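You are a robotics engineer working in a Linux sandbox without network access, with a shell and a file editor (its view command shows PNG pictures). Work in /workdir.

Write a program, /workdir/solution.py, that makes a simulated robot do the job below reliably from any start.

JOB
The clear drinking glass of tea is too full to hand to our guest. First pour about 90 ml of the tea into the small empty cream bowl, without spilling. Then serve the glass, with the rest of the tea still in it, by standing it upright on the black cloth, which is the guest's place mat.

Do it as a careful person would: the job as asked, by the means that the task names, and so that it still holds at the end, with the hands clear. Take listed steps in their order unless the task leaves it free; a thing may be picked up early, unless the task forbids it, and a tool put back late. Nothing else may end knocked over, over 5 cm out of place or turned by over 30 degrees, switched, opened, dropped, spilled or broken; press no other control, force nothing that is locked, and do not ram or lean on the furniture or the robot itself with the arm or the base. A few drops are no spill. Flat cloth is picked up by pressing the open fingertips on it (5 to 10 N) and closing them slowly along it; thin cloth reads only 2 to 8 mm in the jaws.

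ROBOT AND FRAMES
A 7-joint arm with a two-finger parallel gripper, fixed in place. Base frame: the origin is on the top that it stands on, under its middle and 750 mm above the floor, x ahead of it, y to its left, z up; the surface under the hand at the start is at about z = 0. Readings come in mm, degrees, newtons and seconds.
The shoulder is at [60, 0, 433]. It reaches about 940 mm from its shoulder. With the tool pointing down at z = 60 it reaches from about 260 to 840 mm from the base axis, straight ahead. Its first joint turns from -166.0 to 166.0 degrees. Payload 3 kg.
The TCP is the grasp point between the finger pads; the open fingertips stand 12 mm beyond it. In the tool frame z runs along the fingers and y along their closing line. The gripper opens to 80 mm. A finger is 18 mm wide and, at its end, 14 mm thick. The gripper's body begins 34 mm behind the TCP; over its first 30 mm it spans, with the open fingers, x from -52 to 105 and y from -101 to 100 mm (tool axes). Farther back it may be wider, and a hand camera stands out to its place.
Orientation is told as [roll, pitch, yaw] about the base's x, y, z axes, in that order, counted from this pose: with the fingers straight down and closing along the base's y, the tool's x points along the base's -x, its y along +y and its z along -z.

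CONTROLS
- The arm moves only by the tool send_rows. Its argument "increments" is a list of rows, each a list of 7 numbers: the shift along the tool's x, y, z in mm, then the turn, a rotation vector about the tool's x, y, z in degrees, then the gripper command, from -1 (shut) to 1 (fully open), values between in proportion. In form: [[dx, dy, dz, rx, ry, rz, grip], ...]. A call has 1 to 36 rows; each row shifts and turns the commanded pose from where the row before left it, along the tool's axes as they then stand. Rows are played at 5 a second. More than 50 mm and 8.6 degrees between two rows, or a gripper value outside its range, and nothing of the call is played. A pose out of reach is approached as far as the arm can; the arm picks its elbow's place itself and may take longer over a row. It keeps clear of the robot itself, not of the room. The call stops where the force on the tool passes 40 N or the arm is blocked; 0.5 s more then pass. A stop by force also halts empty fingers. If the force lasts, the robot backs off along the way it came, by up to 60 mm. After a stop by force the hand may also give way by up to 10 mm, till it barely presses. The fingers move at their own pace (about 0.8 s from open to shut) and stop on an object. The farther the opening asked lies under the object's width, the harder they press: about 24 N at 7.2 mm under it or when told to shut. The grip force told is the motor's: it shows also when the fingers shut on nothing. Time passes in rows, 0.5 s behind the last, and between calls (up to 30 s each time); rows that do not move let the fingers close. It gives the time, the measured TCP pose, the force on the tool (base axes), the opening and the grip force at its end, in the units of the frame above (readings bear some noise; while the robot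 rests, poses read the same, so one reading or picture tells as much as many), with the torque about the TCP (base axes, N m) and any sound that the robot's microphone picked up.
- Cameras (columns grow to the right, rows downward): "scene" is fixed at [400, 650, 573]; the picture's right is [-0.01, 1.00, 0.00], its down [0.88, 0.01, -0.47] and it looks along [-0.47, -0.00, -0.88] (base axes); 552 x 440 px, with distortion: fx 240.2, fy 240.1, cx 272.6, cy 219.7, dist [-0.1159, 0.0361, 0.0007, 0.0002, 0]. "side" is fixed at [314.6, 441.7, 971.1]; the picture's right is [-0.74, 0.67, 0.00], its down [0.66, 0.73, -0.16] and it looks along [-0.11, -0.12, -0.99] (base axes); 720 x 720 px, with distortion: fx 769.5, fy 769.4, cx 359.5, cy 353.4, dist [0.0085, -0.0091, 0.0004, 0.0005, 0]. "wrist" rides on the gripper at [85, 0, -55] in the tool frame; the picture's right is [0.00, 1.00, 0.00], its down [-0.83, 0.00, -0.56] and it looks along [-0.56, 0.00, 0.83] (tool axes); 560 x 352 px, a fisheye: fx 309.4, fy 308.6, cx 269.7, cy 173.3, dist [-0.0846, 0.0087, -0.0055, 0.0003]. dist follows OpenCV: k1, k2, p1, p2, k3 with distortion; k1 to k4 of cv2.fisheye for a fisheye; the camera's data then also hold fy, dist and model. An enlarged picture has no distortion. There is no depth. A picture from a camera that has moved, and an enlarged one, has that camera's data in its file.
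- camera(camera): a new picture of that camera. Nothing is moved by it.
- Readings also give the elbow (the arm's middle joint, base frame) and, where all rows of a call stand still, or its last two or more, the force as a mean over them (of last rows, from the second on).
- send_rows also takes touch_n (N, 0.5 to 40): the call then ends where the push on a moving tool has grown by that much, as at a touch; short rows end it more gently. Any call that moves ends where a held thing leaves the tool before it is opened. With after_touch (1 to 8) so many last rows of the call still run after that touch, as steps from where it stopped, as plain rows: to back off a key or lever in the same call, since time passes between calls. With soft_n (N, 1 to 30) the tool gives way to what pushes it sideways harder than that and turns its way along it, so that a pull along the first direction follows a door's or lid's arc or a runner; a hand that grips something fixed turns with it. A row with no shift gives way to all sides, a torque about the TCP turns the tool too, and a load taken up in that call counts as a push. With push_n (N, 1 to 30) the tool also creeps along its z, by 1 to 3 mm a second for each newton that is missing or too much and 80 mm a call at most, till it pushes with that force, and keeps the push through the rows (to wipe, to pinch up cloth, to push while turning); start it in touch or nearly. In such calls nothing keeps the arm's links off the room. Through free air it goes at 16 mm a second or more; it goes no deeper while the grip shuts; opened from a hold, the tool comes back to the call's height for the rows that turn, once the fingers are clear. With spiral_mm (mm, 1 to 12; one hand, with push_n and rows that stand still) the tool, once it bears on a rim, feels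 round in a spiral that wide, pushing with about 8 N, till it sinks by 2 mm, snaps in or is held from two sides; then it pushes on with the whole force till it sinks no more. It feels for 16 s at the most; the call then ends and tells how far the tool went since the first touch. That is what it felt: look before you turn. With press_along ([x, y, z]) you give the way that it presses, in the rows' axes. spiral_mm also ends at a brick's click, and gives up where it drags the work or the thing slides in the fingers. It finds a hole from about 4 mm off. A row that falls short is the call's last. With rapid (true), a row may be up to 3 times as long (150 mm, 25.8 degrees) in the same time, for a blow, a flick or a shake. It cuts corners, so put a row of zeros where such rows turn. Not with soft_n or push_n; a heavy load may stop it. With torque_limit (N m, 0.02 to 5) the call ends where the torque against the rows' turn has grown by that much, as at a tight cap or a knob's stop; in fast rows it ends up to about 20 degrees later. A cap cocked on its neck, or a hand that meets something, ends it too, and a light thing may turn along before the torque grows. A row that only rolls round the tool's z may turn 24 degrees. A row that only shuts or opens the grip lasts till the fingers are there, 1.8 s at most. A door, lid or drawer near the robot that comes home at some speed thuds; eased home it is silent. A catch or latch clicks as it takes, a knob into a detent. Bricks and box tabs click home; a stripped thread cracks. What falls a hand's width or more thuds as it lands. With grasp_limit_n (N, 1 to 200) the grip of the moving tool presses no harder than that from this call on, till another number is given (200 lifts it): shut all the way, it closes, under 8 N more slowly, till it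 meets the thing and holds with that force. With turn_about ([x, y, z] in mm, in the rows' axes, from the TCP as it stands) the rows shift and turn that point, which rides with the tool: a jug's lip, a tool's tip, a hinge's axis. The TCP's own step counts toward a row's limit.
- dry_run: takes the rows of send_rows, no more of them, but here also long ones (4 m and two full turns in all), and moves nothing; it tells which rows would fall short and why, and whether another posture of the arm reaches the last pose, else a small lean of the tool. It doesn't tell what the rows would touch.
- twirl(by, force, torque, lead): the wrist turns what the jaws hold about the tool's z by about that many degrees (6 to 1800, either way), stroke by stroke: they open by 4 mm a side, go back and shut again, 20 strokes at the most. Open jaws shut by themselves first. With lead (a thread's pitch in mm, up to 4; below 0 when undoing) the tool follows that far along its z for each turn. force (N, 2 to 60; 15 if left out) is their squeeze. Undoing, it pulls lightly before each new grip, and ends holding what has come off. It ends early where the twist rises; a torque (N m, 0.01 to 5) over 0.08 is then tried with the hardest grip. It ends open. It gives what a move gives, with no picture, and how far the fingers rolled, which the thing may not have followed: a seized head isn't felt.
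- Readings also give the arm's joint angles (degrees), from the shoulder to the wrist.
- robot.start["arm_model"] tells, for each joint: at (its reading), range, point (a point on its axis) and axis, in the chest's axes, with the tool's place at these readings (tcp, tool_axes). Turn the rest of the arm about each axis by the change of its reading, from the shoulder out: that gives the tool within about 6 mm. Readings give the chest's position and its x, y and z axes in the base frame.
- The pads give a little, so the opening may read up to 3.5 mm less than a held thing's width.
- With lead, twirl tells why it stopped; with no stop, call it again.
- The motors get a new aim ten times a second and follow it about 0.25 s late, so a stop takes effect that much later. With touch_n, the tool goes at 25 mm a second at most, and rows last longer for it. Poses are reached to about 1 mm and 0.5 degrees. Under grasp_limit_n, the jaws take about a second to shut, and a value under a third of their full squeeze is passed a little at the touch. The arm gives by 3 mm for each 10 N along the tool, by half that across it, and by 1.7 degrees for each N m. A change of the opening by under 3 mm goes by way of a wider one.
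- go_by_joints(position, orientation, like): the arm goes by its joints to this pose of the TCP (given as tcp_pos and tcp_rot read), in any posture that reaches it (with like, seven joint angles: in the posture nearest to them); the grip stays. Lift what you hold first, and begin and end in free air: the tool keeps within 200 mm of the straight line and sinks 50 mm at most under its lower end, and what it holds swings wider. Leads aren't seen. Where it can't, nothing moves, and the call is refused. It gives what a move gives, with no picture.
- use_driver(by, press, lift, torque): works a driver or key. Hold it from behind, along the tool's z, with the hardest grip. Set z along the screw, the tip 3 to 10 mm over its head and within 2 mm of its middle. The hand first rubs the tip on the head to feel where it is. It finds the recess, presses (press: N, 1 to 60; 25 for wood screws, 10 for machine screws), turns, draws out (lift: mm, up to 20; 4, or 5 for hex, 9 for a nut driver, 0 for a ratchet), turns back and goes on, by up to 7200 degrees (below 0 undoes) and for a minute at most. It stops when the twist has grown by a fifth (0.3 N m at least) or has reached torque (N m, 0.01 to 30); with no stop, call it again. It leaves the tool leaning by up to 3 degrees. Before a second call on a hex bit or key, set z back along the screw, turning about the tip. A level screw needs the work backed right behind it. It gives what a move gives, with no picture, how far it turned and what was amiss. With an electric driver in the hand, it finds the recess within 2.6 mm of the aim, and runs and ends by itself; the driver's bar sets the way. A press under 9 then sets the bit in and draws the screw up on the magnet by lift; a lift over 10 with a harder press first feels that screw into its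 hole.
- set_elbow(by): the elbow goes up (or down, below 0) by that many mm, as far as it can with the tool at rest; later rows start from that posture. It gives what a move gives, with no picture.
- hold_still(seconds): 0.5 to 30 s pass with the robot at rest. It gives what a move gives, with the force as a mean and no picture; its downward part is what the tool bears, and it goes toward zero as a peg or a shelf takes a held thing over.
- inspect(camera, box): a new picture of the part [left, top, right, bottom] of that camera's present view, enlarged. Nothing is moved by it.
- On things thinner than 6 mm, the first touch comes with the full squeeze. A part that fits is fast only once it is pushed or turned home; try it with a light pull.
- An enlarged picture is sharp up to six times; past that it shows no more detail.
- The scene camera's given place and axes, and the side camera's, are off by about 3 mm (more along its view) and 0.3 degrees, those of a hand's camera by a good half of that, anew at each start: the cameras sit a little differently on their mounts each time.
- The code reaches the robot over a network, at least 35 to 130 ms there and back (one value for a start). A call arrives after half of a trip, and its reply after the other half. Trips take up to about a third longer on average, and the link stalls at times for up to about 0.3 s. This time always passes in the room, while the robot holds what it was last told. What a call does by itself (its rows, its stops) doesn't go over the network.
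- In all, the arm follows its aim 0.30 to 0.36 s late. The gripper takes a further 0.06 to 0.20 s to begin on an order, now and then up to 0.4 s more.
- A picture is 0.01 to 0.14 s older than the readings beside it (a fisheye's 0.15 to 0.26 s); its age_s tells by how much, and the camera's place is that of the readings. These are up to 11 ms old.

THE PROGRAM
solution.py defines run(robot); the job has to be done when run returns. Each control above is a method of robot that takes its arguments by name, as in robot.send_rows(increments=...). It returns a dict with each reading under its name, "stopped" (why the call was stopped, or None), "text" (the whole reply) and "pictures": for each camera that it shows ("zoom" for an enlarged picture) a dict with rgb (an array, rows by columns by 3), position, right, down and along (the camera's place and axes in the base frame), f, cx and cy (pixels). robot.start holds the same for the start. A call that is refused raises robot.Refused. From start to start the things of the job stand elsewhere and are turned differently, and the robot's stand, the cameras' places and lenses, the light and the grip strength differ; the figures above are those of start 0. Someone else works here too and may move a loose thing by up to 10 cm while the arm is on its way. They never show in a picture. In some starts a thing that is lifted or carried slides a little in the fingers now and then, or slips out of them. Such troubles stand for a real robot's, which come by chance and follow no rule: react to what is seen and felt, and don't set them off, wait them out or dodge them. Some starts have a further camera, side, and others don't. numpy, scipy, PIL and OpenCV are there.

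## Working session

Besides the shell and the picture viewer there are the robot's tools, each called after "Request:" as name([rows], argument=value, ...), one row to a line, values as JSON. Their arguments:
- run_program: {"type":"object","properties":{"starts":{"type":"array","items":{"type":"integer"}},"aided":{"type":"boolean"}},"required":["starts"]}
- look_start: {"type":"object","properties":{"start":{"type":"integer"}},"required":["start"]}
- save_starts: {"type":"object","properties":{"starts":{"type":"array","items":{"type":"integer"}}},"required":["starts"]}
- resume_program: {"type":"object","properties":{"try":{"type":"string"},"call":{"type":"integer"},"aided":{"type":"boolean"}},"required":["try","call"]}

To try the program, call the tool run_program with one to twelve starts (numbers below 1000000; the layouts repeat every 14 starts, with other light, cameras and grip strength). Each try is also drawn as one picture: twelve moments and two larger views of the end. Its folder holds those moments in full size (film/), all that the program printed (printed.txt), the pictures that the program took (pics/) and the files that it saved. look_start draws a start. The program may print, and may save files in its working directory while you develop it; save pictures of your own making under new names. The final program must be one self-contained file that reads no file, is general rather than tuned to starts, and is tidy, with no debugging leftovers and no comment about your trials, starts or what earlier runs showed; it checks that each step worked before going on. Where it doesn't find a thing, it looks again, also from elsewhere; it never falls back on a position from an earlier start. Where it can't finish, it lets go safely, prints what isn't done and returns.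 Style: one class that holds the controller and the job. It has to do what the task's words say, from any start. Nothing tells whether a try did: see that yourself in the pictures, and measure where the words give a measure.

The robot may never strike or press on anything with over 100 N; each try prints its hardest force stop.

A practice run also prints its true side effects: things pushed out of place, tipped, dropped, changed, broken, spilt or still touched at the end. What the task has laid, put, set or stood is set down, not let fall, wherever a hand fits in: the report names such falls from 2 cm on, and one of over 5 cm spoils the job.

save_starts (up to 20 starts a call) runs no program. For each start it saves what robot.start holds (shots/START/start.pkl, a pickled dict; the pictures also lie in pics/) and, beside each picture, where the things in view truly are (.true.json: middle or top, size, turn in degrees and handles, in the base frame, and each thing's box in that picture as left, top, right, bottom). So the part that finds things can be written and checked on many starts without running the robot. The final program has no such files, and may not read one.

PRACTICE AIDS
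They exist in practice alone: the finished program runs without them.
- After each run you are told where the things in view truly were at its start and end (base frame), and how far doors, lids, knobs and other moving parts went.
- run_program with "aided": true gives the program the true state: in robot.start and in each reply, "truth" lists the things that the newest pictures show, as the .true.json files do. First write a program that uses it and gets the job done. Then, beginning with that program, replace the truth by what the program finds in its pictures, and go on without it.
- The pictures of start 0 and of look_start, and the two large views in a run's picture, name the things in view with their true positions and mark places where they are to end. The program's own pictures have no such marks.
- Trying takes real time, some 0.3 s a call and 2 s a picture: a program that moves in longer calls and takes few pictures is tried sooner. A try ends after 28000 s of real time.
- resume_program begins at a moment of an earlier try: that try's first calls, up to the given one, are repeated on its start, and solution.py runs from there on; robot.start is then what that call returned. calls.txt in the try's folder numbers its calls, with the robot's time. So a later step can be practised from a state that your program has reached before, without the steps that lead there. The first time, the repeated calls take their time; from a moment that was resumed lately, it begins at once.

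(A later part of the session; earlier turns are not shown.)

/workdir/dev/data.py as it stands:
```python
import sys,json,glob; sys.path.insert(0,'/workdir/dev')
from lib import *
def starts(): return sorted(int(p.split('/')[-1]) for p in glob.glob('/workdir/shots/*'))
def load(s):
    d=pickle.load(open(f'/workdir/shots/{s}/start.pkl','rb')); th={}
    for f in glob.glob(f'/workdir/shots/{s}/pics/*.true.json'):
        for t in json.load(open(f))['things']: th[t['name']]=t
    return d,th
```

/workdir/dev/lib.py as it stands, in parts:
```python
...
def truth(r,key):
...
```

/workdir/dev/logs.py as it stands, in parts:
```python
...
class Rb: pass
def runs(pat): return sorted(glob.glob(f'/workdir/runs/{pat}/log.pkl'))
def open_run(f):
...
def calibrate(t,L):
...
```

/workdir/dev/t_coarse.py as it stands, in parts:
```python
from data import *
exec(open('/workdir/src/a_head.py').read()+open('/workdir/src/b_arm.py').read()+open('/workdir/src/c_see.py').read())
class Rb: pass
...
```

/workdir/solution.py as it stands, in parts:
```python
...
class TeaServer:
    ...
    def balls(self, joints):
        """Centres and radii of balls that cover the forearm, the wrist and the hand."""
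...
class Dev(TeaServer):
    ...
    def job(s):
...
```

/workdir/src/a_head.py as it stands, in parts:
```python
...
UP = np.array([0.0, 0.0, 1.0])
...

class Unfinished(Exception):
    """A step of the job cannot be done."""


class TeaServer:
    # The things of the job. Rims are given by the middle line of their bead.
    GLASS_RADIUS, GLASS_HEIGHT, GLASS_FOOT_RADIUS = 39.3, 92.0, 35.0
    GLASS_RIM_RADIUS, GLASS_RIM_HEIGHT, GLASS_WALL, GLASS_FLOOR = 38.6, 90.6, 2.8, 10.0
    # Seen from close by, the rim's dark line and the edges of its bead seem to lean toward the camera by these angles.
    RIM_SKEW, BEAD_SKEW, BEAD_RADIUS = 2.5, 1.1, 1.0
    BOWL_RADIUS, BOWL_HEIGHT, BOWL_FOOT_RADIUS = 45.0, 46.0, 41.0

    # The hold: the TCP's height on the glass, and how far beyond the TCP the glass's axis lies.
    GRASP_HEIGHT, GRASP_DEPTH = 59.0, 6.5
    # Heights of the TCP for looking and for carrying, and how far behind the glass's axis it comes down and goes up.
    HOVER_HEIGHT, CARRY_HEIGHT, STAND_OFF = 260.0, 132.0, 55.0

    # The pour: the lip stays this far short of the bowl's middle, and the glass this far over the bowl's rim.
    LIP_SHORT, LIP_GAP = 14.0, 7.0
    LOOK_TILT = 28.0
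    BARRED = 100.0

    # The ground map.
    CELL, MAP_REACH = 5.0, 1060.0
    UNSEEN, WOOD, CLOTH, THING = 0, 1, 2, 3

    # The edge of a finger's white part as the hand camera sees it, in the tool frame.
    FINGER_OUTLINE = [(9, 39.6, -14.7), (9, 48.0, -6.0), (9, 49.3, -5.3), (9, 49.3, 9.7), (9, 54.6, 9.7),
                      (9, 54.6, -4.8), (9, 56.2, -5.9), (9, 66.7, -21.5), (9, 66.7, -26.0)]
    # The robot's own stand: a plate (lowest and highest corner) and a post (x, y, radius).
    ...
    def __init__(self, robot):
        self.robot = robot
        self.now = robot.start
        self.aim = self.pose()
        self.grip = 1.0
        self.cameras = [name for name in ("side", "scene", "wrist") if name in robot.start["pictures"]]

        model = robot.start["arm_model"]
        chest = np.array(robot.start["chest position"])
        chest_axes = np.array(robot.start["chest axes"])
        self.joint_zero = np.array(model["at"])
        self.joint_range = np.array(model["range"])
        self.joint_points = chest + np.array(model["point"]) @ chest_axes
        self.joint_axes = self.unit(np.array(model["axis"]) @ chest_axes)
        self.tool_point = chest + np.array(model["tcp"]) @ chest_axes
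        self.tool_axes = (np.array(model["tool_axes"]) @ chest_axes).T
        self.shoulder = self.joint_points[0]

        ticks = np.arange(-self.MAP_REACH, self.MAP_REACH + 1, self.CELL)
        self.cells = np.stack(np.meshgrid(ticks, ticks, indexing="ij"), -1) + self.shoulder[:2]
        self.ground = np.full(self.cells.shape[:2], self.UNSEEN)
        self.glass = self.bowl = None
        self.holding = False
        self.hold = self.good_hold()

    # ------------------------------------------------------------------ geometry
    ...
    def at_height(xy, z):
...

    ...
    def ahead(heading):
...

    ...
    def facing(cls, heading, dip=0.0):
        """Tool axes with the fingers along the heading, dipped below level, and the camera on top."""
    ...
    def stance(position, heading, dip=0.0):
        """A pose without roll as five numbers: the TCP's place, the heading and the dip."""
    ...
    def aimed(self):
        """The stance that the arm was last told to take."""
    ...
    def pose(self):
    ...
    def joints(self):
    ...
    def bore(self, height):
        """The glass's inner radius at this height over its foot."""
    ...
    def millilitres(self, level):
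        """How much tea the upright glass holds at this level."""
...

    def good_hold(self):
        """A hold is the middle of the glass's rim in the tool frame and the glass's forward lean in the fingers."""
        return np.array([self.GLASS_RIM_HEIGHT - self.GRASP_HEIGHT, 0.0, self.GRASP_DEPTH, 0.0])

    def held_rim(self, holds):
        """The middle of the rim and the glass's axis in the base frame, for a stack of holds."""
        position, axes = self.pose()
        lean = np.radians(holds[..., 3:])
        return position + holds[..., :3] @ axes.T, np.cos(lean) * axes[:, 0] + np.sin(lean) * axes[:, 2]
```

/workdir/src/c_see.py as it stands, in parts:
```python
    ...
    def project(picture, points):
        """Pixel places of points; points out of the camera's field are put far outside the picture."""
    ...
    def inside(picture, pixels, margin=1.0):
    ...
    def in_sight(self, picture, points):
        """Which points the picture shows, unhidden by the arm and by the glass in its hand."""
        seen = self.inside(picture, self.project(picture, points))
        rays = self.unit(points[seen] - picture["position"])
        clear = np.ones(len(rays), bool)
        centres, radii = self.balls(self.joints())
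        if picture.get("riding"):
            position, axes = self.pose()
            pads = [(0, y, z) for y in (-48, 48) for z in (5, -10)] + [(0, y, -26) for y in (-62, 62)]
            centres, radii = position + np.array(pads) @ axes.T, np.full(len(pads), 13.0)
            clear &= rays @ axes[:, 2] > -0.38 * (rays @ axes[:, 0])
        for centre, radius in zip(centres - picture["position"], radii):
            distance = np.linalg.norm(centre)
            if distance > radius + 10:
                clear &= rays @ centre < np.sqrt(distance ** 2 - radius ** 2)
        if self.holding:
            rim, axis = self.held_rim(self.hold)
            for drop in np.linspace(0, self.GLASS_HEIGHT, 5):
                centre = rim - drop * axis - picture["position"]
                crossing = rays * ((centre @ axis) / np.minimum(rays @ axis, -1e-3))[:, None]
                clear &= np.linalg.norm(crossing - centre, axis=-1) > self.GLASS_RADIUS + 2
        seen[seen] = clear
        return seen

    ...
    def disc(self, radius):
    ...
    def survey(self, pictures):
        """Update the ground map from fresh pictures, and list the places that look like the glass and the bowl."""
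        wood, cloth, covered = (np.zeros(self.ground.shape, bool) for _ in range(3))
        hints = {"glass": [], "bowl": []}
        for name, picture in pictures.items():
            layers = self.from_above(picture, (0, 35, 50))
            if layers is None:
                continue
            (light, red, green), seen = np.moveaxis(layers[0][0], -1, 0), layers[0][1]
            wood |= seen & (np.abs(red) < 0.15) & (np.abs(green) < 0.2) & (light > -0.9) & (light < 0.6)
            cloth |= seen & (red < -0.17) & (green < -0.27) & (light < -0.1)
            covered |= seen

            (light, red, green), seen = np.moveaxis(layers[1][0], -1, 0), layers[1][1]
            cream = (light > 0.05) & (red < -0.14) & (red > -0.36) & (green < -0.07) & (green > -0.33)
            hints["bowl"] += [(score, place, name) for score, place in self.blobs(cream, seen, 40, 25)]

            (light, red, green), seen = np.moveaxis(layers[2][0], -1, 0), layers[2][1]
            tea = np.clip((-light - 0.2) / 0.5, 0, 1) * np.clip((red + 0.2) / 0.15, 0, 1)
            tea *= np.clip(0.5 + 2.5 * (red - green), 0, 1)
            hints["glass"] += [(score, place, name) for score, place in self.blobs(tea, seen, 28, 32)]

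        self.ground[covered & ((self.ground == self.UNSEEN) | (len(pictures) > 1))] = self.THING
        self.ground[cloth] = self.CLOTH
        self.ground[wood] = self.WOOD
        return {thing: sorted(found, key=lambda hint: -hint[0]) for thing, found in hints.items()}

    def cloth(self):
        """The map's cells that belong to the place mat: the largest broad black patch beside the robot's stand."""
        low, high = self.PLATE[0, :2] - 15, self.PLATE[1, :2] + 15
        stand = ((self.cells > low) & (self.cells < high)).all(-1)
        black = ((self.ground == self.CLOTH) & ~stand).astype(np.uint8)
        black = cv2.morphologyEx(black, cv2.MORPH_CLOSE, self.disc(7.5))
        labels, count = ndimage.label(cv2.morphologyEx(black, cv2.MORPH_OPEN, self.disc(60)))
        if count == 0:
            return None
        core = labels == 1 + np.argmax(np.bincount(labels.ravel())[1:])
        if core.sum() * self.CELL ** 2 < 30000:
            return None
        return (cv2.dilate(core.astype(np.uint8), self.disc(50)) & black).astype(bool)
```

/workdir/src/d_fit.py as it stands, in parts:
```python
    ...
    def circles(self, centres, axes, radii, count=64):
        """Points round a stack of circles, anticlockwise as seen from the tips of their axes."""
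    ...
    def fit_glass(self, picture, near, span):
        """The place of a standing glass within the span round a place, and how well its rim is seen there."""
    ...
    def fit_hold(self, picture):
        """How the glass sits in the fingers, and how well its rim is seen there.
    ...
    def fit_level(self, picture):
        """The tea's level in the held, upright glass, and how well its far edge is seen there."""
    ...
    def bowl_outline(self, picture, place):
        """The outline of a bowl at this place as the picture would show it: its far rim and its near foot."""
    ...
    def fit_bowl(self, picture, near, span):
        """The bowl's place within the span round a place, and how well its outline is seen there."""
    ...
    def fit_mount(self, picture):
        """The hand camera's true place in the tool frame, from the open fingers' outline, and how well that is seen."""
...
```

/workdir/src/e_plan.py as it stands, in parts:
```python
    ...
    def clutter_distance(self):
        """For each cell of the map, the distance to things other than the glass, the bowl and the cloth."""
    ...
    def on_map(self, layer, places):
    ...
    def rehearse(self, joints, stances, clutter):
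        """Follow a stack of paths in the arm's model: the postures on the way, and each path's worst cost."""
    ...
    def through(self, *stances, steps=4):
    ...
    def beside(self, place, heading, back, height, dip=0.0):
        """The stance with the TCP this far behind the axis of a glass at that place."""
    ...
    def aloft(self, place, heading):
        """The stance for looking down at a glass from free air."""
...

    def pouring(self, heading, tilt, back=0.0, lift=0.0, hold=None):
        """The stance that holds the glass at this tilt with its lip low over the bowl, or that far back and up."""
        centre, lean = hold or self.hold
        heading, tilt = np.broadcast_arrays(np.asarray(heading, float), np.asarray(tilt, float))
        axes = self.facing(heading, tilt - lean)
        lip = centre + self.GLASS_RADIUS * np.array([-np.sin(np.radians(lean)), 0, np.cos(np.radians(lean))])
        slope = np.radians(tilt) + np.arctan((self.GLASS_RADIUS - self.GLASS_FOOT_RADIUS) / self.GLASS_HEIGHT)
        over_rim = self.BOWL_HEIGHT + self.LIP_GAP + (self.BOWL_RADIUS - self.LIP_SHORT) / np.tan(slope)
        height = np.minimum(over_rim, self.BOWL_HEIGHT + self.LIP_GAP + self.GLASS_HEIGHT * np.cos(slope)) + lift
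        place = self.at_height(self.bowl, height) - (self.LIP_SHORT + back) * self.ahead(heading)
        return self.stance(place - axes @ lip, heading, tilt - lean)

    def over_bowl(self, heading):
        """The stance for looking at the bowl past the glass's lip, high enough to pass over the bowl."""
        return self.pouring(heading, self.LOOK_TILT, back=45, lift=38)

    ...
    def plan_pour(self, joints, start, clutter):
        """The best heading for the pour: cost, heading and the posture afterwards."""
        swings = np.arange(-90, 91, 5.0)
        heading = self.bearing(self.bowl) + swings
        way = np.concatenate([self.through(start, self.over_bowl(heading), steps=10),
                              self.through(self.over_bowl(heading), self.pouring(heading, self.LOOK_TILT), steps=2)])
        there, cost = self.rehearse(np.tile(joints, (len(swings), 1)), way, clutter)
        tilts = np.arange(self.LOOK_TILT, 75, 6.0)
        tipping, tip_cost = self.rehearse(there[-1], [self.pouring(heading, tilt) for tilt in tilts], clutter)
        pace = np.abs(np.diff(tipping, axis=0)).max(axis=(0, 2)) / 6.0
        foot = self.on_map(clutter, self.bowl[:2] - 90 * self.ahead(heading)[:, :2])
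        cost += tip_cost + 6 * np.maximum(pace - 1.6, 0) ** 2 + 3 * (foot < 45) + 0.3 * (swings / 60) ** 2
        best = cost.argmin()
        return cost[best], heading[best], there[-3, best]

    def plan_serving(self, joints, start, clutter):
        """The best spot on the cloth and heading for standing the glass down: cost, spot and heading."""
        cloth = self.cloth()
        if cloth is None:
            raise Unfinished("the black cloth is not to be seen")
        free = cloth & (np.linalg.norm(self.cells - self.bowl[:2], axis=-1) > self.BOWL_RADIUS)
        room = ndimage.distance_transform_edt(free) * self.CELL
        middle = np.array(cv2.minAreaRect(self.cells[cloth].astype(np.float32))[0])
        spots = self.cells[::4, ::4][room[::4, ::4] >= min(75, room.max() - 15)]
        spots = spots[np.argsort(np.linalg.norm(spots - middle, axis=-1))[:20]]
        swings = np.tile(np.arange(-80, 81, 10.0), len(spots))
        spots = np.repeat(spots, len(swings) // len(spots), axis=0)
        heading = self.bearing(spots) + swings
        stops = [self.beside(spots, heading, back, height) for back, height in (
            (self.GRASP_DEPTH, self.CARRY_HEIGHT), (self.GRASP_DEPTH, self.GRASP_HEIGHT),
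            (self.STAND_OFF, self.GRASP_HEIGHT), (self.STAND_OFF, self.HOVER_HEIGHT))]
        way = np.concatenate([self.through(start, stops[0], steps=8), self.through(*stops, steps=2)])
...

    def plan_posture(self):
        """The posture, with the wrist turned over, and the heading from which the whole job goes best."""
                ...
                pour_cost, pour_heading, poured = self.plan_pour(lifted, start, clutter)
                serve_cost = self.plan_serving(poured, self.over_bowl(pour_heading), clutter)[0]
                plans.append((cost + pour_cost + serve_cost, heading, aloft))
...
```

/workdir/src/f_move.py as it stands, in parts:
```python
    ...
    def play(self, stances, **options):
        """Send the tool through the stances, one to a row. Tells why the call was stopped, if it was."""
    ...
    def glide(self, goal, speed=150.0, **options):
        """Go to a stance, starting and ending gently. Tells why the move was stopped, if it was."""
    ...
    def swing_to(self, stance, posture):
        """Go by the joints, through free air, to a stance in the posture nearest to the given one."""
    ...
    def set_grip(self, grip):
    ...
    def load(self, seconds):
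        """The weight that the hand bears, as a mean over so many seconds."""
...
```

```bash
cd /workdir/dev && cat > t_fp.py <<'E'
from logs import *
import collections,time
R=collections.defaultdict(list)
for s in starts()[::2]+[13,27,41,55]:
    d,th=load(s); r=Rb(); r.start=d; t=TeaServer(r)
    P={k:dict(v,riding=k=='wrist') for k,v in d['pictures'].items()}
    h=t.survey(P)
    for k,n,fit in(('glass','brush water glass',t.fit_glass),('bowl','brush bowl',t.fit_bowl)):
        c=np.array(th[n]['centre'][:2])
        for sc,p,cam in h[k][:6]:
            if sc<0.45: continue
            x,q=fit(P[cam],p,25); ok=np.linalg.norm(p-c)<35
            vis=t.in_sight(P[cam],t.bowl_outline(P[cam],x[:2])).mean()
            R[k,cam,ok].append((q,vis,np.linalg.norm(x[:2]-c),s,sc,*x[:2]))
np.set_printoptions(precision=2,suppress=True)
for k in sorted(R):
    a=np.array(R[k]); print(k,len(a),'q',np.percentile(a[:,0],[0,10,50,90,100]), 'err',np.percentile(a[:,2],[50,90,100]) if k[2] else '')
    o=a[np.argsort(a[:,0])]; print(o[:3] if k[2] else o[-3:])
E
timeout 570 python t_fp.py
```

```text
('bowl', 'scene', np.False_) 46 q [0.01 0.04 0.18 0.3  0.47] err 
[[   0.32    0.77  517.73   32.      0.63  419.5   891.24]
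 [   0.4     1.    529.29   42.      0.5  -126.33  572.34]
 [   0.47    0.53  514.21   12.      0.79  428.12  884.36]]
('bowl', 'scene', np.True_) 30 q [0.5  0.55 0.68 0.82 0.84] err [4.29 6.98 9.53]
[[  0.5    1.     4.66  22.     0.96 401.25 377.09]
 [  0.54   1.     1.77  16.     0.96 363.74 407.39]
 [  0.55   1.     6.27   6.     0.95 298.23 386.99]]
('bowl', 'side', np.False_) 41 q [0.04 0.09 0.33 0.48 0.55] err 
[[   0.52    0.47  870.42   24.      0.61 -472.62  289.41]
 [   0.54    0.27  529.63   12.      0.76   65.7   -57.65]
 [   0.55    0.48  483.88   34.      0.78 -121.86  630.  ]]
('bowl', 'side', np.True_) 34 q [0.84 0.86 0.91 0.96 0.99] err [2.81 4.6  6.32]
[[  0.84   1.     4.67  20.     0.91 300.65 388.38]
 [  0.85   1.     1.17  68.     0.76 372.86 373.27]
 [  0.85   1.     3.96  26.     0.68 371.74 369.75]]
('bowl', 'wrist', np.False_) 21 q [0.01 0.04 0.11 0.4  0.65] err 
[[  0.4    0.38 968.16  41.     0.79 345.74 471.75]
 [  0.47   0.59 542.39   8.     0.83 -93.45 610.61]
 [  0.65   0.5  517.35  28.     0.79 -94.76 607.42]]
('bowl', 'wrist', np.True_) 32 q [0.26 0.63 0.77 0.93 0.99] err [2.37 4.9  7.7 ]
[[  0.26   1.     5.63  14.     0.64 348.82 347.79]
 [  0.56   1.     2.32   8.     0.92 394.85 379.88]
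 [  0.6    1.     3.17  50.     0.75 395.85 376.04]]
('glass', 'scene', np.False_) 7 q [0.03 0.04 0.06 0.19 0.35] err 
[[   0.08    1.   1324.56   20.      0.46 -895.52  292.99]
 [   0.08    1.   1317.32   46.      0.49 -958.62  289.26]
 [   0.35    0.72 1367.55   12.      0.46 -933.72  276.18]]
('glass', 'scene', np.True_) 32 q [0.04 0.06 0.12 0.18 0.35] err [ 3.31  7.33 25.98]
[[   0.04    1.      6.22   30.      0.98  382.9   666.43]
 [   0.04    1.     14.23   41.      0.64  838.92 -414.98]
 [   0.05    1.     25.98   27.      0.78  850.57 -407.38]]
('glass', 'side', np.True_) 34 q [0.21 0.25 0.35 0.43 0.49] err [3.07 5.37 6.98]
[[   0.21    1.      2.15   41.      0.99  826.93 -411.07]
 [   0.24    1.      2.11   30.      0.97  386.55  668.47]
 [   0.24    1.      3.31   54.      0.96  320.79  825.2 ]]
('glass', 'wrist', np.False_) 13 q [0.03 0.03 0.06 0.15 0.35] err 
[[  0.15   0.61   4.54  32.     0.58 283.92 713.01]
 [  0.15   1.     5.68  20.     0.59 335.27 768.71]
 [  0.35   0.55  39.14  16.     0.78 366.08 637.57]]
('glass', 'wrist', np.True_) 13 q [0.07 0.13 0.19 0.25 0.26] err [2.51 6.37 8.14]
[[  0.07   1.     2.01  28.     0.56 303.71 614.95]
 [  0.13   1.     0.55  40.     0.69 318.44 827.34]
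 [  0.13   1.     2.05  10.     0.77 204.08 749.29]]
```

```bash
cd /workdir/dev && cat > t_hold5.py <<'E'
from logs import *
for f in runs('01[12]*'):
    if 'start111' in f or 'start2/' in f: continue
    t,L=open_run(f); m,q=calibrate(t,L); out=f[-16:-8]
    for l in L:
        n=l['name']; t.now=l['state']; pos,ax=t.pose(); p=l['pic']
        if n in('S7_wrist','S8_wrist','P2_wrist','P3_wrist','C1_wrist'):
            h,sc=t.fit_hold(p); t.hold=h
            out+=f" | {n[:2]} x{h[0]:.1f} d{h[2]-h[0]*np.tan(np.radians(h[3])):.1f} l{h[3]:.1f} w{l['state']['width']}"
            if n[0]=='S': lv,sc=t.fit_level(p); out+=f' V{t.millilitres(lv):.0f} q{sc:.2f}'
    print(out)
E
python t_hold5.py; cat ../runs/011_start2/printed.txt | cut -c1-260 | sed -n 10,24p
```

```text
1_start0 | S7 x33.6 d6.2 l0.5 w76.5 V190 q0.52 | S8 x33.3 d6.5 l0.2 w76.5 V190 q0.51 | P2 x33.5 d6.0 l-0.1 w76.5 | P3 x33.6 d6.1 l-0.0 w76.5 | C1 x32.0 d8.8 l-1.2 w75.9
_start13 | S7 x31.2 d6.1 l-0.5 w76.8 V187 q0.73 | S8 x31.2 d5.8 l0.1 w76.8 V182 q0.71 | P2 x31.1 d8.5 l-4.5 w75.9 | P3 x31.2 d8.3 l-4.3 w75.9 | C1 x28.5 d10.5 l-6.7 w75.9
start101 | S7 x31.3 d7.2 l0.6 w76.4 V189 q0.53 | S8 x31.4 d7.2 l0.4 w76.4 V190 q0.89 | P2 x31.4 d7.4 l0.4 w76.4 | P3 x31.7 d7.0 l0.2 w76.4 | C1 x29.0 d11.9 l-1.7 w75.5
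start102 | S7 x32.0 d5.4 l1.0 w76.6 V192 q0.46 | S8 x31.1 d7.4 l0.8 w75.9 V190 q0.76 | P2 x30.1 d9.2 l-1.1 w75.7 | P3 x30.2 d9.2 l-1.1 w75.7 | C1 x24.7 d9.3 l0.2 w76.0
start103 | S7 x31.8 d6.0 l0.6 w75.4 V190 q0.55 | S8 x31.9 d6.0 l0.7 w75.4 V192 q0.90 | P2 x31.1 d7.3 l-0.2 w75.4 | P3 x31.2 d7.2 l-0.3 w75.4 | C1 x31.9 d6.0 l0.5 w75.4
start104 | S7 x32.4 d5.9 l0.0 w77.0 V189 q0.54 | S8 x32.3 d6.6 l-0.1 w77.0 V189 q0.58 | P2 x32.5 d5.7 l-0.4 w77.0 | P3 x32.5 d5.9 l-0.6 w77.0 | C1 x32.8 d5.5 l0.2 w77.0
start105 | S7 x32.2 d6.1 l0.5 w75.7 V189 q0.56 | S8 x32.2 d6.2 l0.7 w75.7 V188 q0.69 | P2 x32.0 d7.7 l-3.4 w75.6 | P3 x32.0 d7.7 l-3.6 w75.1 | C1 x32.2 d7.6 l-2.9 w75.1
start106 | S7 x31.5 d5.9 l-0.1 w76.9 V190 q0.60 | S8 x31.5 d6.0 l-0.4 w76.9 V188 q0.65 | P2 x25.5 d4.5 l2.1 w77.3 | P3 x25.4 d4.2 l1.8 w77.3 | C1 x25.4 d4.4 l2.0 w77.3
start107 | S7 x32.9 d8.0 l-0.2 w76.3 V189 q0.62 | S8 x32.9 d8.0 l-0.3 w76.3 V188 q0.70 | P2 x33.5 d6.9 l0.0 w76.3 | P3 x33.4 d7.0 l0.1 w76.3 | C1 x32.8 d7.7 l-0.4 w76.3
start108 | S7 x32.2 d5.5 l-0.1 w75.7 V191 q0.52 | S8 x31.9 d6.3 l0.0 w75.7 V187 q0.57 | P2 x32.2 d5.4 l-0.1 w75.7 | P3 x32.1 d5.7 l-0.4 w75.7 | C1 x31.8 d6.5 l-0.0 w75.7
start109 | S7 x31.8 d7.8 l-0.9 w76.6 V190 q0.61 | S8 x32.3 d6.8 l0.6 w76.6 V189 q0.54 | P2 x32.3 d6.4 l0.0 w76.6 | P3 x32.5 d6.4 l-0.1 w76.6 | C1 x32.2 d7.1 l0.1 w76.6
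start110 | S7 x31.8 d8.6 l-0.4 w76.3 V190 q0.52 | S8 x31.8 d8.5 l-0.4 w76.3 V191 q0.67 | P2 x32.4 d7.5 l0.6 w76.3 | P3 x32.2 d7.9 l-0.4 w76.3 | C1 x31.7 d8.9 l-0.7 w76.3
_start99 | S7 x33.2 d7.2 l0.1 w76.7 V189 q0.47 | S8 x33.5 d6.9 l0.0 w76.7 V188 q0.51 | P2 x32.9 d7.3 l-0.9 w76.7 | P3 x33.3 d6.9 l-0.2 w76.7 | C1 x31.7 d12.1 l-4.4 w75.7
[20 65s] S4 send_4 t30.5  [365.9, 649.5, 59.6] q [82, 67, -11, 94, -144, 68, -2] F [-0.1, 0.0, -0.2] w 80.1 0.2 
    S5 glass [388.0, 670.0, 46.0] 0 in tool [-13.5   0.7  30.2] bowl [363. 409.  23.]
[24 72s] fingers send_8 t33.1  [382.4, 665.2, 58.7] q [81, 70, -12, 89, -144, 66, -4] F [-0.2, 0.7, -0.4] w 80.1 0.2 
    S6 glass [388.0, 670.0, 46.0] 0 in tool [-12.7   0.4   7.4] bowl [363. 409.  23.]
[26 76s] S6 send_1 t35.0  [382.4, 665.2, 58.8] q [81, 70, -12, 89, -144, 66, -3] F [-0.02, -0.08, 0.14] w 77.0 27.1 
    S7 glass [388.0, 670.0, 46.0] 0 in tool [-12.8   0.5   7.4] bowl [363. 409.  23.]
[28 81s] S7 send_7 t37.6 stopped in row 7: the held thing left the tool; the commanded pose is now the measured one [382.8, 664.3, 131.9] q [82, 58, -13, 98, -146, 64, -4] F [-0.4, -0.5, -0.7] w 0.0 20.5 ['stopped in row 7: the held thing left the tool; the co
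[29 88s] S7 hold_ t48.1  [382.8, 664.2, 131.7] q [82, 58, -13, 98, -146, 64, -4] F [0.03, 0.05, -0.02] w 0.0 20.9 
load 0.02
    S8 glass [385.0, 673.0, 46.0] 0 in tool [-85.7  -4.8   8. ] bowl [363. 409.  23.]
pour plan 0.05408450710756219 -25.0
[34 102s] inhand send_17 t54.5  [260.9, 354.1, 136.8] q [85, 23, -9, 155, -132, 57, 1] F [0.6, 0.5, -0.5] w 0.0 21.2 
    P2 glass [385.0, 673.0, 46.0] 0 in tool [  42.7 -221.4  272.9] bowl [363. 409.  23.]
[41 113s] P2 send_8 t57.4  [302.3, 375.2, 96.1] q [83, 34, -12, 145, -138, 57, 4] F [0.4, 0.5, -0.5] w 0.0 19.7 
    P3 glass [385.0, 673.0, 46.0] 0 in tool [  56.4 -222.3  213.2] bowl [363. 409.  23.]
```

```bash
cd /workdir && python - <<'E'
def sub(f,a,b,n=1):
    s=open(f).read(); assert s.count(a)>=1,(f,a); open(f,'w').write(s.replace(a,b))
H='src/a_head.py'
sub(H,'''class Unfinished(Exception):
    """A step of the job cannot be done."""


class TeaServer:
''','''class TeaServer:
    """The controller and the job. A step that goes wrong raises RuntimeError, and the job is then taken up afresh."""

    PORTION, SHORTFALL, TRIES = 90.0, 16.0, 6

''')
sub(H,'''    BOWL_RADIUS, BOWL_HEIGHT, BOWL_FOOT_RADIUS = 45.0, 46.0, 41.0
''','''    BOWL_RADIUS, BOWL_HEIGHT, BOWL_FOOT_RADIUS = 45.0, 46.0, 41.0
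    GLASS_WEIGHT, WEIGHT_PER_ML = 2.63, 0.00981
''')
sub(H,'''    LOOK_TILT = 28.0
    BARRED = 100.0
''','''    # Tea that runs slowly clings to the glass, so it is tipped briskly, a little past the tilt that keeps the rest.
    TILT_STEP, OVERTILT = 8.5, 7.5
    # The cost of a plan that cannot be carried out.
    BARRED = 100.0
''')
sub(H,'''        self.glass = self.bowl = None
        self.holding = False
        self.hold = self.good_hold()
''','''        self.mount = (robot.start["pictures"]["wrist"]["position"] - self.aim[0]) @ self.aim[1]
        self.mount_quality = 0.0

        self.glass = self.bowl = self.grasp_heading = None
        self.holding = False
        self.hold = self.good_hold()
        self.level = self.tea_at_first = None
        self.poured = 0.0
        self.look_tilt = 28.0
''')
sub(H,'''    def good_hold(self):''','''    def brim_tilt(self, millilitres):
        """The tilt at which so much tea stands at the glass's lip."""
        heights, tilts = np.arange(self.GLASS_FLOOR + 0.5, self.GLASS_HEIGHT), np.arange(1.0, 90.0)
        edge = self.bore(self.GLASS_HEIGHT) - (self.GLASS_HEIGHT - heights) / np.tan(np.radians(tilts))[:, None]
        edge = np.clip(edge / self.bore(heights), -1, 1)
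        kept = (self.bore(heights) ** 2 * (np.arccos(edge) - edge * np.sqrt(1 - edge ** 2))).sum(-1) / 1000
        return np.interp(-millilitres, -kept, tilts)

    def good_hold(self):''')
sub(H,'''    def held_rim(self, holds):''','''    def held_point(self, drop, forward=0.0):
        """In the tool frame, the point of the held glass that lies so far under its rim and before its axis."""
        cos, sin = np.cos(np.radians(self.hold[3])), np.sin(np.radians(self.hold[3]))
        return self.hold[:3] - drop * np.array([cos, 0, sin]) + forward * np.array([-sin, 0, cos])

    def held_rim(self, holds):''')

C='src/c_see.py'
sub(C,'''        centres, radii = self.balls(self.joints())
        if picture.get("riding"):''','''        centres, radii = self.balls(self.joints())
        upper_arm = np.linspace(self.at_height(self.shoulder, 100.0), self.shoulder, 4)[:-1]
        upper_arm = np.vstack([upper_arm, np.linspace(self.shoulder, centres[:2].mean(0), 5)])
        centres, radii = np.vstack([centres, upper_arm]), np.append(radii, np.full(len(upper_arm), 80.0))
        if picture.get("riding"):''')
sub(C,'''        wood, cloth, covered = (np.zeros(self.ground.shape, bool) for _ in range(3))
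''','''        wood, cloth = np.zeros((2,) + self.ground.shape, bool)
        views = np.zeros(self.ground.shape, int)
''')
sub(C,"            covered |= seen\n","            views += seen\n")
sub(C,"self.ground[covered & ((self.ground == self.UNSEEN) | (len(pictures) > 1))] = self.THING","self.ground[(views > 1) | ((views > 0) & (self.ground == self.UNSEEN))] = self.THING")
sub(C,'''        return (cv2.dilate(core.astype(np.uint8), self.disc(50)) & black).astype(bool)
''','''        return (cv2.dilate(core.astype(np.uint8), self.disc(50)) & black).astype(bool)

    def on_cloth(self, place):
        """Whether a glass at this place stands on the mat with all of its foot."""
        cloth = self.cloth()
        if cloth is None:
            return False
        outline = cv2.convexHull(self.cells[cloth].astype(np.float32))
        return cv2.pointPolygonTest(outline, (float(place[0]), float(place[1])), True) > self.GLASS_FOOT_RADIUS + 5
''')

P='src/e_plan.py'
sub(P,'''    def pouring(self, heading, tilt, back=0.0, lift=0.0, hold=None):''','''    def standing(self, place, heading, clearance):
        """The stance that holds the glass with its foot this far over a place, as upright as the desk lets the wrist."""
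        foot, lean = self.held_point(self.GLASS_RIM_HEIGHT), self.hold[3]
        room_under_wrist = max(-foot[0] - self.GRASP_HEIGHT, 0)
        dip = max(-lean, -np.degrees(room_under_wrist / self.HAND_LENGTH))
        height = clearance + self.GLASS_FOOT_RADIUS * np.sin(np.radians(lean + dip))
        return self.stance(self.at_height(place, height) - self.facing(heading, dip) @ foot, heading, dip)

    def carrying(self, place, heading):
        return self.standing(place, heading, self.CARRY_HEIGHT - self.GRASP_HEIGHT)

    def pouring(self, heading, tilt, back=0.0, lift=0.0):''')
sub(P,'''        centre, lean = hold or self.hold
''','''        lip, lean = self.held_point(0.0, self.GLASS_RADIUS), self.hold[3]
''')
sub(P,'''        lip = centre + self.GLASS_RADIUS * np.array([-np.sin(np.radians(lean)), 0, np.cos(np.radians(lean))])
''','')
sub(P,"self.LOOK_TILT","self.look_tilt")
sub(P,"raise Unfinished","raise RuntimeError")
sub('src/f_move.py',"raise Unfinished","raise RuntimeError")
sub(H,"    GRASP_HEIGHT, GRASP_DEPTH = 59.0, 6.5\n","    GRASP_HEIGHT, GRASP_DEPTH, HAND_LENGTH = 59.0, 6.5, 260.0\n")
sub(P,'''        foot = self.on_map(clutter, self.bowl[:2] - 90 * self.ahead(heading)[:, :2])
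        cost += tip_cost +''','''        righting = self.through(self.over_bowl(heading), self.carrying(self.bowl, heading), steps=2)
        righted, right_cost = self.rehearse(there[-3], righting, clutter)
        foot = self.on_map(clutter, self.bowl[:2] - 90 * self.ahead(heading)[:, :2])
        cost = np.maximum(cost, right_cost) + tip_cost
        cost +=''')
sub(P,"return cost[best], heading[best], there[-3, best]","return cost[best], heading[best], righted[-1, best]")
sub(P,"self.plan_serving(poured, self.over_bowl(pour_heading), clutter)[0]","self.plan_serving(poured, self.carrying(self.bowl, pour_heading), clutter)[0]")
E
cat > src/g_job.py <<'E'

    # ------------------------------------------------------------------ finding

    def placed(self, camera, picture):
        """The picture, with the hand's camera put where it was measured to sit on the hand."""
        if camera != "wrist":
            return picture
        position, axes = self.pose()
        return dict(picture, riding=True, position=position + axes @ self.mount)

    def look(self, camera):
        return self.placed(camera, self.robot.camera(camera=camera)["pictures"][camera])

    def close_up(self, camera, picture, place, radius, height):
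        """An enlarged picture of the column with this radius and height at a place."""
        pixels = self.project(picture, self.circles(self.at_height(place, np.array([0.0, height])), UP, radius))
        pixels = pixels[self.inside(picture, pixels, 0.0)]
        box = [int(edge) for edge in (*pixels.min(0), *(pixels.max(0) + 1))]
        return self.placed(camera, self.robot.inspect(camera=camera, box=box)["pictures"]["zoom"])

    def measure(self, thing, camera, picture, near):
        """The place of the standing glass or the bowl from a close-up near a place; None if that doesn't show it."""
        if thing == "glass":
            outline = self.circles(self.at_height(near, self.GLASS_RIM_HEIGHT), UP, self.GLASS_RADIUS)
            fit, height, wanted = self.fit_glass, self.GLASS_HEIGHT, 0.3
        else:
            outline = self.bowl_outline(picture, near)
            fit, height, wanted = self.fit_bowl, self.BOWL_HEIGHT, 0.65
        if self.in_sight(picture, outline).mean() < 0.7:
            return None
        place, quality = fit(self.close_up(camera, picture, near, 75.0, height), near, 25)
        return place[:2] if quality > wanted else None

    def look_for(self, *things):
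        """Bring the map up to date with all cameras, and give the places of those of the things that they show."""
        pictures = {camera: self.look(camera) for camera in self.cameras}
        hints = self.survey(pictures)
        places = {}
        for thing in things:
            last_seen = getattr(self, thing)
            likely = [(near, camera) for score, near, camera in hints[thing]
                      if score > 0.45 and 200 < np.linalg.norm(near - self.shoulder[:2]) < 1000][:6]
            if last_seen is not None:
                likely = [(last_seen, camera) for camera in self.cameras] + likely
            for near, camera in likely:
                place = self.measure(thing, camera, pictures[camera], near)
                if place is not None:
                    places[thing] = place
                    break
        return places

    def find_things(self):
        """Find the glass, the bowl and the cloth, looking down on the desk from one side after another."""
        places = self.look_for("glass", "bowl")
        toward = self.bearing(np.mean(list(places.values()), axis=0) if places else self.aim[0])
        for bearing in toward + np.array([0, -35, 35, -70, 70]):
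            place = self.at_height(self.shoulder + 400 * self.ahead(bearing), 400.0)
            try:
                self.swing_to(self.stance(place, bearing + 180, 90), [bearing, 0, 0, 130, 0, 50, 0])
            except self.robot.Refused:
                continue
            places.update(self.look_for("glass", "bowl"))
            if len(places) == 2 and self.cloth() is not None:
                self.glass, self.bowl = places["glass"], places["bowl"]
                return
        missing = [thing for thing in ("glass", "bowl") if thing not in places] or ["cloth"]
        raise RuntimeError(f"no {' and no '.join(missing)} is to be seen standing on the desk")

    # ------------------------------------------------------------------ handling the glass

    def move(self, goal, speed=150.0, **options):
        stopped = self.glide(goal, speed, **options)
        if stopped:
            raise RuntimeError(f"the hand was {stopped}")

    def check_hold(self):
        """Make sure that the glass is still in the hand, and see how it sits. Gives the hand camera's picture."""
        if self.now["width"] < 2 * self.GLASS_FOOT_RADIUS - 5:
            raise RuntimeError("the glass is not in the fingers")
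        picture = self.look("wrist")
        hold, quality = self.fit_hold(picture)
        if quality > 0.52:
            self.hold = hold
        return picture

    def check_firm(self):
        """Make sure that the glass has not slid so far in the fingers that it should be gripped anew."""
        height, _, _, lean = self.hold - self.good_hold()
        depth = self.held_point(self.hold[0])[2]
        if height < -15 or abs(lean) > 12 or depth > 15:
            raise RuntimeError("the glass has slid too far in the fingers")

    def carry(self, goal, speed=150.0, **options):
        self.move(goal, speed, **options)
        return self.check_hold()

    def read_level(self, picture):
        level, quality = self.fit_level(picture)
        self.level = level if quality > 0.2 else None

    def take_glass(self):
        """Bring the fingers round the glass, following it by eye, grip it and lift it."""
        heading, posture = self.plan_posture()
        self.swing_to(self.aloft(self.glass, heading), posture)
        picture = self.look("wrist")
        mount, quality = self.fit_mount(picture)
        if quality > max(self.mount_quality, 0.6):
            self.mount, self.mount_quality = mount, quality
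        place = self.measure("glass", "wrist", self.placed("wrist", picture), self.glass)
        if place is None:
            raise RuntimeError("the glass is no longer where it was seen")
        self.glass, self.grasp_heading = place, heading

        feel = {"touch_n": 3.0}
        for back, height, span, speed, options in ((self.STAND_OFF, self.CARRY_HEIGHT, 8, 150, {}),
                                                   (self.STAND_OFF, self.GRASP_HEIGHT, 3, 40, feel),
                                                   (30.0, self.GRASP_HEIGHT, 3, 25, feel)):
            self.move(self.beside(self.glass, heading, back, height), speed, **options)
            place, quality = self.fit_glass(self.look("wrist"), self.glass, span)
            if quality < 0.3:
                raise RuntimeError("the glass is no longer where it was seen")
            self.glass = place[:2]
        self.glide(self.beside(self.glass, heading, self.GRASP_DEPTH, self.GRASP_HEIGHT), 25, **feel)
        if (self.glass - self.pose()[0][:2]) @ self.ahead(heading)[:2] > self.GRASP_DEPTH + 5:
            raise RuntimeError("the fingers met something before they were round the glass")

        self.set_grip(-1.0)
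        self.holding = True
        self.read_level(self.check_hold())
        self.carry(self.carrying(self.glass, heading), 50)

    def put_down(self, place, heading):
        """Stand the glass at a place, let go when the desk bears it, and take the hand away."""
        self.carry(self.carrying(place, heading))
        self.carry(self.standing(place, heading, 22.0), 40, touch_n=4.0)
        lowest = self.standing(place, heading, 0.0)
        lowest[2] = self.GRASP_HEIGHT - 7
        self.glide(lowest, 12, touch_n=2.0)
        self.glass = place
        self.withdraw()

    def withdraw(self):
        """Open the hand, draw it back from the glass at the height of its narrow part, and raise it."""
        if self.grip < 1:
            self.set_grip(1.0)
        *position, heading, dip = self.aimed()
        height = position[2]
        if self.holding:
            height -= np.clip(22 - self.hold[0], 0, max(height - self.GRASP_HEIGHT, 0))
        self.holding, self.hold = False, self.good_hold()
        if height < self.HOVER_HEIGHT - 20:
            self.glide(self.beside(position, heading, 6.0, height, dip), 40)
            self.glide(self.beside(position, heading, 50.0, height, dip), 40)
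            self.glide(self.beside(position, heading, 50.0, self.HOVER_HEIGHT, 25.0))

    def let_go(self):
        """After a setback: stand a held glass back where it was taken from, and bring the hand into free air."""
        try:
            if self.holding and self.now["width"] > 2 * self.GLASS_FOOT_RADIUS - 5:
                here = self.aimed()
                here[2] = max(here[2], self.CARRY_HEIGHT)
                self.glide(here, 60)
                self.put_down(self.glass, self.grasp_heading)
            else:
                self.holding = False
                self.withdraw()
        except (RuntimeError, self.robot.Refused) as setback:
            print(f"Setback while letting go: {setback}.")

    # ------------------------------------------------------------------ the job

    def gauge(self):
        """How much tea the held glass has in it: by its level where the weight bears that out, else by the weight."""
        by_weight = (self.load(10) - self.GLASS_WEIGHT) / self.WEIGHT_PER_ML
        if self.level is not None and abs(self.millilitres(self.level) - by_weight) < 18:
            return self.millilitres(self.level)
        return by_weight

    def bring_to_bowl(self):
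        """Bring the glass's lip low over the bowl, following the bowl by eye. Gives the heading for the pour."""
        for _ in range(3):
            cost, heading, _ = self.plan_pour(self.joints(), self.aimed(), self.clutter_distance())
            if cost >= self.BARRED:
                raise RuntimeError("the bowl cannot be reached with this grip")
            place, quality = self.fit_bowl(self.carry(self.over_bowl(heading)), self.bowl, 20)
            if quality > 0.75:
                self.bowl = place
                self.check_firm()
                picture = self.carry(self.pouring(heading, self.look_tilt, lift=8), 60)
                place, quality = self.fit_bowl(picture, self.bowl, 8)
                if quality > 0.75:
                    self.bowl = place
                    self.check_firm()
                    return heading
                self.carry(self.over_bowl(heading), 60)
            places = self.look_for("bowl")
            if not places:
                break
            self.bowl = places["bowl"]
        raise RuntimeError("the bowl is no longer where it was seen")

    def tip(self, heading, keep):
        """Tip the glass briskly about its lip and back again, so that about so much tea stays in it."""
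        peak = self.brim_tilt(keep) + self.OVERTILT
        rising = np.append(self.look_tilt, np.arange(peak, self.look_tilt, -self.TILT_STEP)[::-1])
        self.move(self.pouring(heading, self.look_tilt), 30)
        stopped = self.play(self.pouring(heading, np.concatenate([rising, [peak], rising[::-1]])))
        if stopped:
            self.play(self.pouring(heading, np.linspace(self.aimed()[4] + self.hold[3], self.look_tilt, 8)[1:]))
        self.move(self.over_bowl(heading), 100)

    def pour(self):
        """Pour the portion into the bowl, and pour again where the glass shows that too little has run out."""
        for _ in range(3):
            tea = self.gauge()
            if self.tea_at_first is None:
                self.tea_at_first = tea
            self.poured = self.tea_at_first - tea
            if self.poured > self.PORTION - self.SHORTFALL:
                return
            self.check_firm()
            self.look_tilt = min(self.look_tilt, self.brim_tilt(tea) - 10)
            heading = self.bring_to_bowl()
            self.tip(heading, self.tea_at_first - self.PORTION)
            self.read_level(self.carry(self.carrying(self.bowl, heading), 100))
        raise RuntimeError("too little tea runs into the bowl")

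    def serve(self):
        """Stand the glass on a free part of the cloth, and see that it stands there."""
        self.look_for()
        cost, spot, heading = self.plan_serving(self.joints(), self.aimed(), self.clutter_distance())
        if cost >= self.BARRED:
            raise RuntimeError("the cloth cannot be reached with this grip")
        self.put_down(spot, heading)
        self.move(self.aloft(spot, heading))
        places = self.look_for("glass")
        if not (places and self.on_cloth(places["glass"])):
            raise RuntimeError("the glass is not seen standing on the cloth")

    def do_job(self):
        for _ in range(self.TRIES):
            try:
                self.find_things()
                if self.poured <= self.PORTION - self.SHORTFALL or not self.on_cloth(self.glass):
                    self.take_glass()
                    self.pour()
                    self.serve()
                print(f"Done: about {self.poured:.0f} ml are in the bowl, and the glass stands on the cloth.")
                return
            except (RuntimeError, self.robot.Refused) as setback:
                print(f"Setback: {setback}.")
                self.let_go()
        print(f"Not done: {self.poured:.0f} of {self.PORTION:.0f} ml are poured, and the glass is not served.")


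def run(robot):
    TeaServer(robot).do_job()
E
cat > dev/wrap.py <<'E'


import pickle, time, sys, functools
_LOG=open('log.txt','w',buffering=1)
def say(*a): print(*a,file=_LOG)
class LogRobot:
    def __init__(s,robot):
        s.r=robot; s.start=robot.start; s.Refused=robot.Refused; s.t0=time.time(); s.log=[]; s.last=robot.start; s.truth={}; s.n=0; s.job=None
        s.take(robot.start,'start')
    def take(s,r,nm):
        for t in r.get('truth') or []:
            old=s.truth.get(t['name'])
            if old and 'centre' in t and 'glass' not in t['name'] and np.abs(np.array(old['centre'])-t['centre']).max()>2: say('   MOVED',t['name'],old['centre'],t['centre'])
            s.truth[t['name']]=t
        for k,p in (r.get('pictures') or {}).items():
            s.log.append(dict(name=f'{s.n}_{nm}_{k}',call=s.n,pic=p,state={a:b for a,b in s.last.items() if a not in('pictures','truth')},truth={k:v for k,v in s.truth.items() if k.startswith(('brush','work'))},
               mount=None if s.job is None else s.job.mount,hold=None if s.job is None else s.job.hold,holding=s.job is not None and s.job.holding))
    def dump(s): pickle.dump(s.log,open('log.pkl','wb'))
    def __getattr__(s,name):
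        def f(**kw):
            s.n+=1
            try: r=getattr(s.r,name)(**kw)
            except s.r.Refused as e: say('   REFUSED',name,e); raise
            if 'tcp_pos' in r:
                s.last=r
                extra=[l for l in r['text'].split('\n') if l and not l.startswith('stopped') and l.split(':')[0] not in('t','tcp_pos','tcp_rot','wrist_force','moment','width','grip_force','joint angles','elbow','chest position','chest axes','mean force',"joints allow a turn about the tool's z of")]
                say(f"[{s.n} {time.time()-s.t0:.0f}s] {name[:5]}{len(kw.get('increments',[])) or ''} t{r['t']}",(r['stopped'] or '')[:60],np.round(r['tcp_pos'],1).tolist(),'q',np.round(r['joint angles']).astype(int).tolist(),'F',r.get('mean force') or r['wrist_force'],'w',r['width'],r['grip_force'],extra or '')
            s.take(r,kw.get('camera','') if name=='inspect' else ''); return r
        return f
def _fmt(v):
    if isinstance(v,(tuple,list)): return '('+', '.join(_fmt(x) for x in v)+')'
    if isinstance(v,dict): return '{'+', '.join(f'{k}:{_fmt(x)}' for k,x in v.items())+'}'
    if isinstance(v,np.ndarray): return str(np.round(v,1).tolist())
    if isinstance(v,(float,np.floating)): return f'{v:.2f}'
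    return str(v)
def _trace(name):
    fn=getattr(TeaServer,name)
    def f(s,*a,**k):
        out=fn(s,*a,**k); T=s.robot.truth; extra=''
        g=T.get('brush water glass'); b=T.get('brush bowl')
        if g and name=='fit_glass': extra=f" err {_fmt(out[0][:2]-np.array(g['centre'][:2]))}"
        if b and name=='fit_bowl': extra=f" err {_fmt(out[0][:2]-np.array(b['centre'][:2]))}"
        if g and name=='fit_hold':
            rim,ax=s.held_rim(out[0]); extra=f" err {_fmt((rim-44.6*ax-np.array(g['centre']))@s.pose()[1])} tilt {np.degrees(np.arccos(ax[2])):.1f} true {g['tilt']}"
        if name=='fit_level': extra=f' ml {s.millilitres(out[0]):.1f}'
        if name=='load': extra=f' ml {(out-s.GLASS_WEIGHT)/s.WEIGHT_PER_ML:.1f}'
        if name in('plan_pour','plan_serving') and not s.holding: return out
        say(f'    #{s.robot.n} {name}',*[x for x in a if isinstance(x,str)],'->',_fmt(out),extra); return out
    setattr(TeaServer,name,f)
for _n in('fit_glass','fit_bowl','fit_hold','fit_level','fit_mount','look_for','plan_posture','plan_pour','plan_serving','gauge','load','on_cloth','brim_tilt'): _trace(_n)
_print=print
def print(*a,**k):
    _print(*a,**k)
    if 'file' not in k: _print('PRINT',*a,file=_LOG)
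NOSIDE=False
def run(robot):
    r=LogRobot(robot)
    try:
        t=TeaServer(r); r.job=t
        if NOSIDE: t.cameras=[c for c in t.cameras if c!='side']
        t.do_job()
    finally: r.dump()
E
cat > dev/build.sh <<'E'
#!/bin/bash
cd /workdir; cat src/[a-g]*.py "$@" > solution.py; python -m pyflakes solution.py 2>/dev/null | head; python -c "import ast;ast.parse(open('/workdir/solution.py').read())"
E
chmod +x dev/build.sh; dev/build.sh dev/wrap.py; cd dev; sed -i 's/\[a-f\]\*/[a-g]*/' logs.py; python - <<'E'
from logs import *
d,th=load(0); r=Rb(); r.start=d; t=TeaServer(r)
print([round(t.brim_tilt(v),1) for v in (250,190,150,120,100,80)])
t.glass=np.array(th['brush water glass']['centre'][:2],float); t.bowl=np.array(th['brush bowl']['centre'][:2],float)
t.survey({k:t.placed(k,v) for k,v in d['pictures'].items()})
import time; t0=time.time(); print(t.plan_posture(),time.time()-t0)
print(t.carrying(t.glass,40.),t.beside(t.glass,40.,6.5,132),t.on_cloth(th['work cloth']['centre']))
E
```

```text
[np.float64(21.5), np.float64(39.4), np.float64(48.2), np.float64(53.7), np.float64(57.5), np.float64(61.5)]
(np.float64(78.54141961031661), array([ 19.7,  12.1,  42.1, 144.1, 159.6,  37. ,   1.5])) 12.478732347488403
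[297.  611.8 132.   40.   -0. ] [297.  611.8 132.   40.    0. ] True
```

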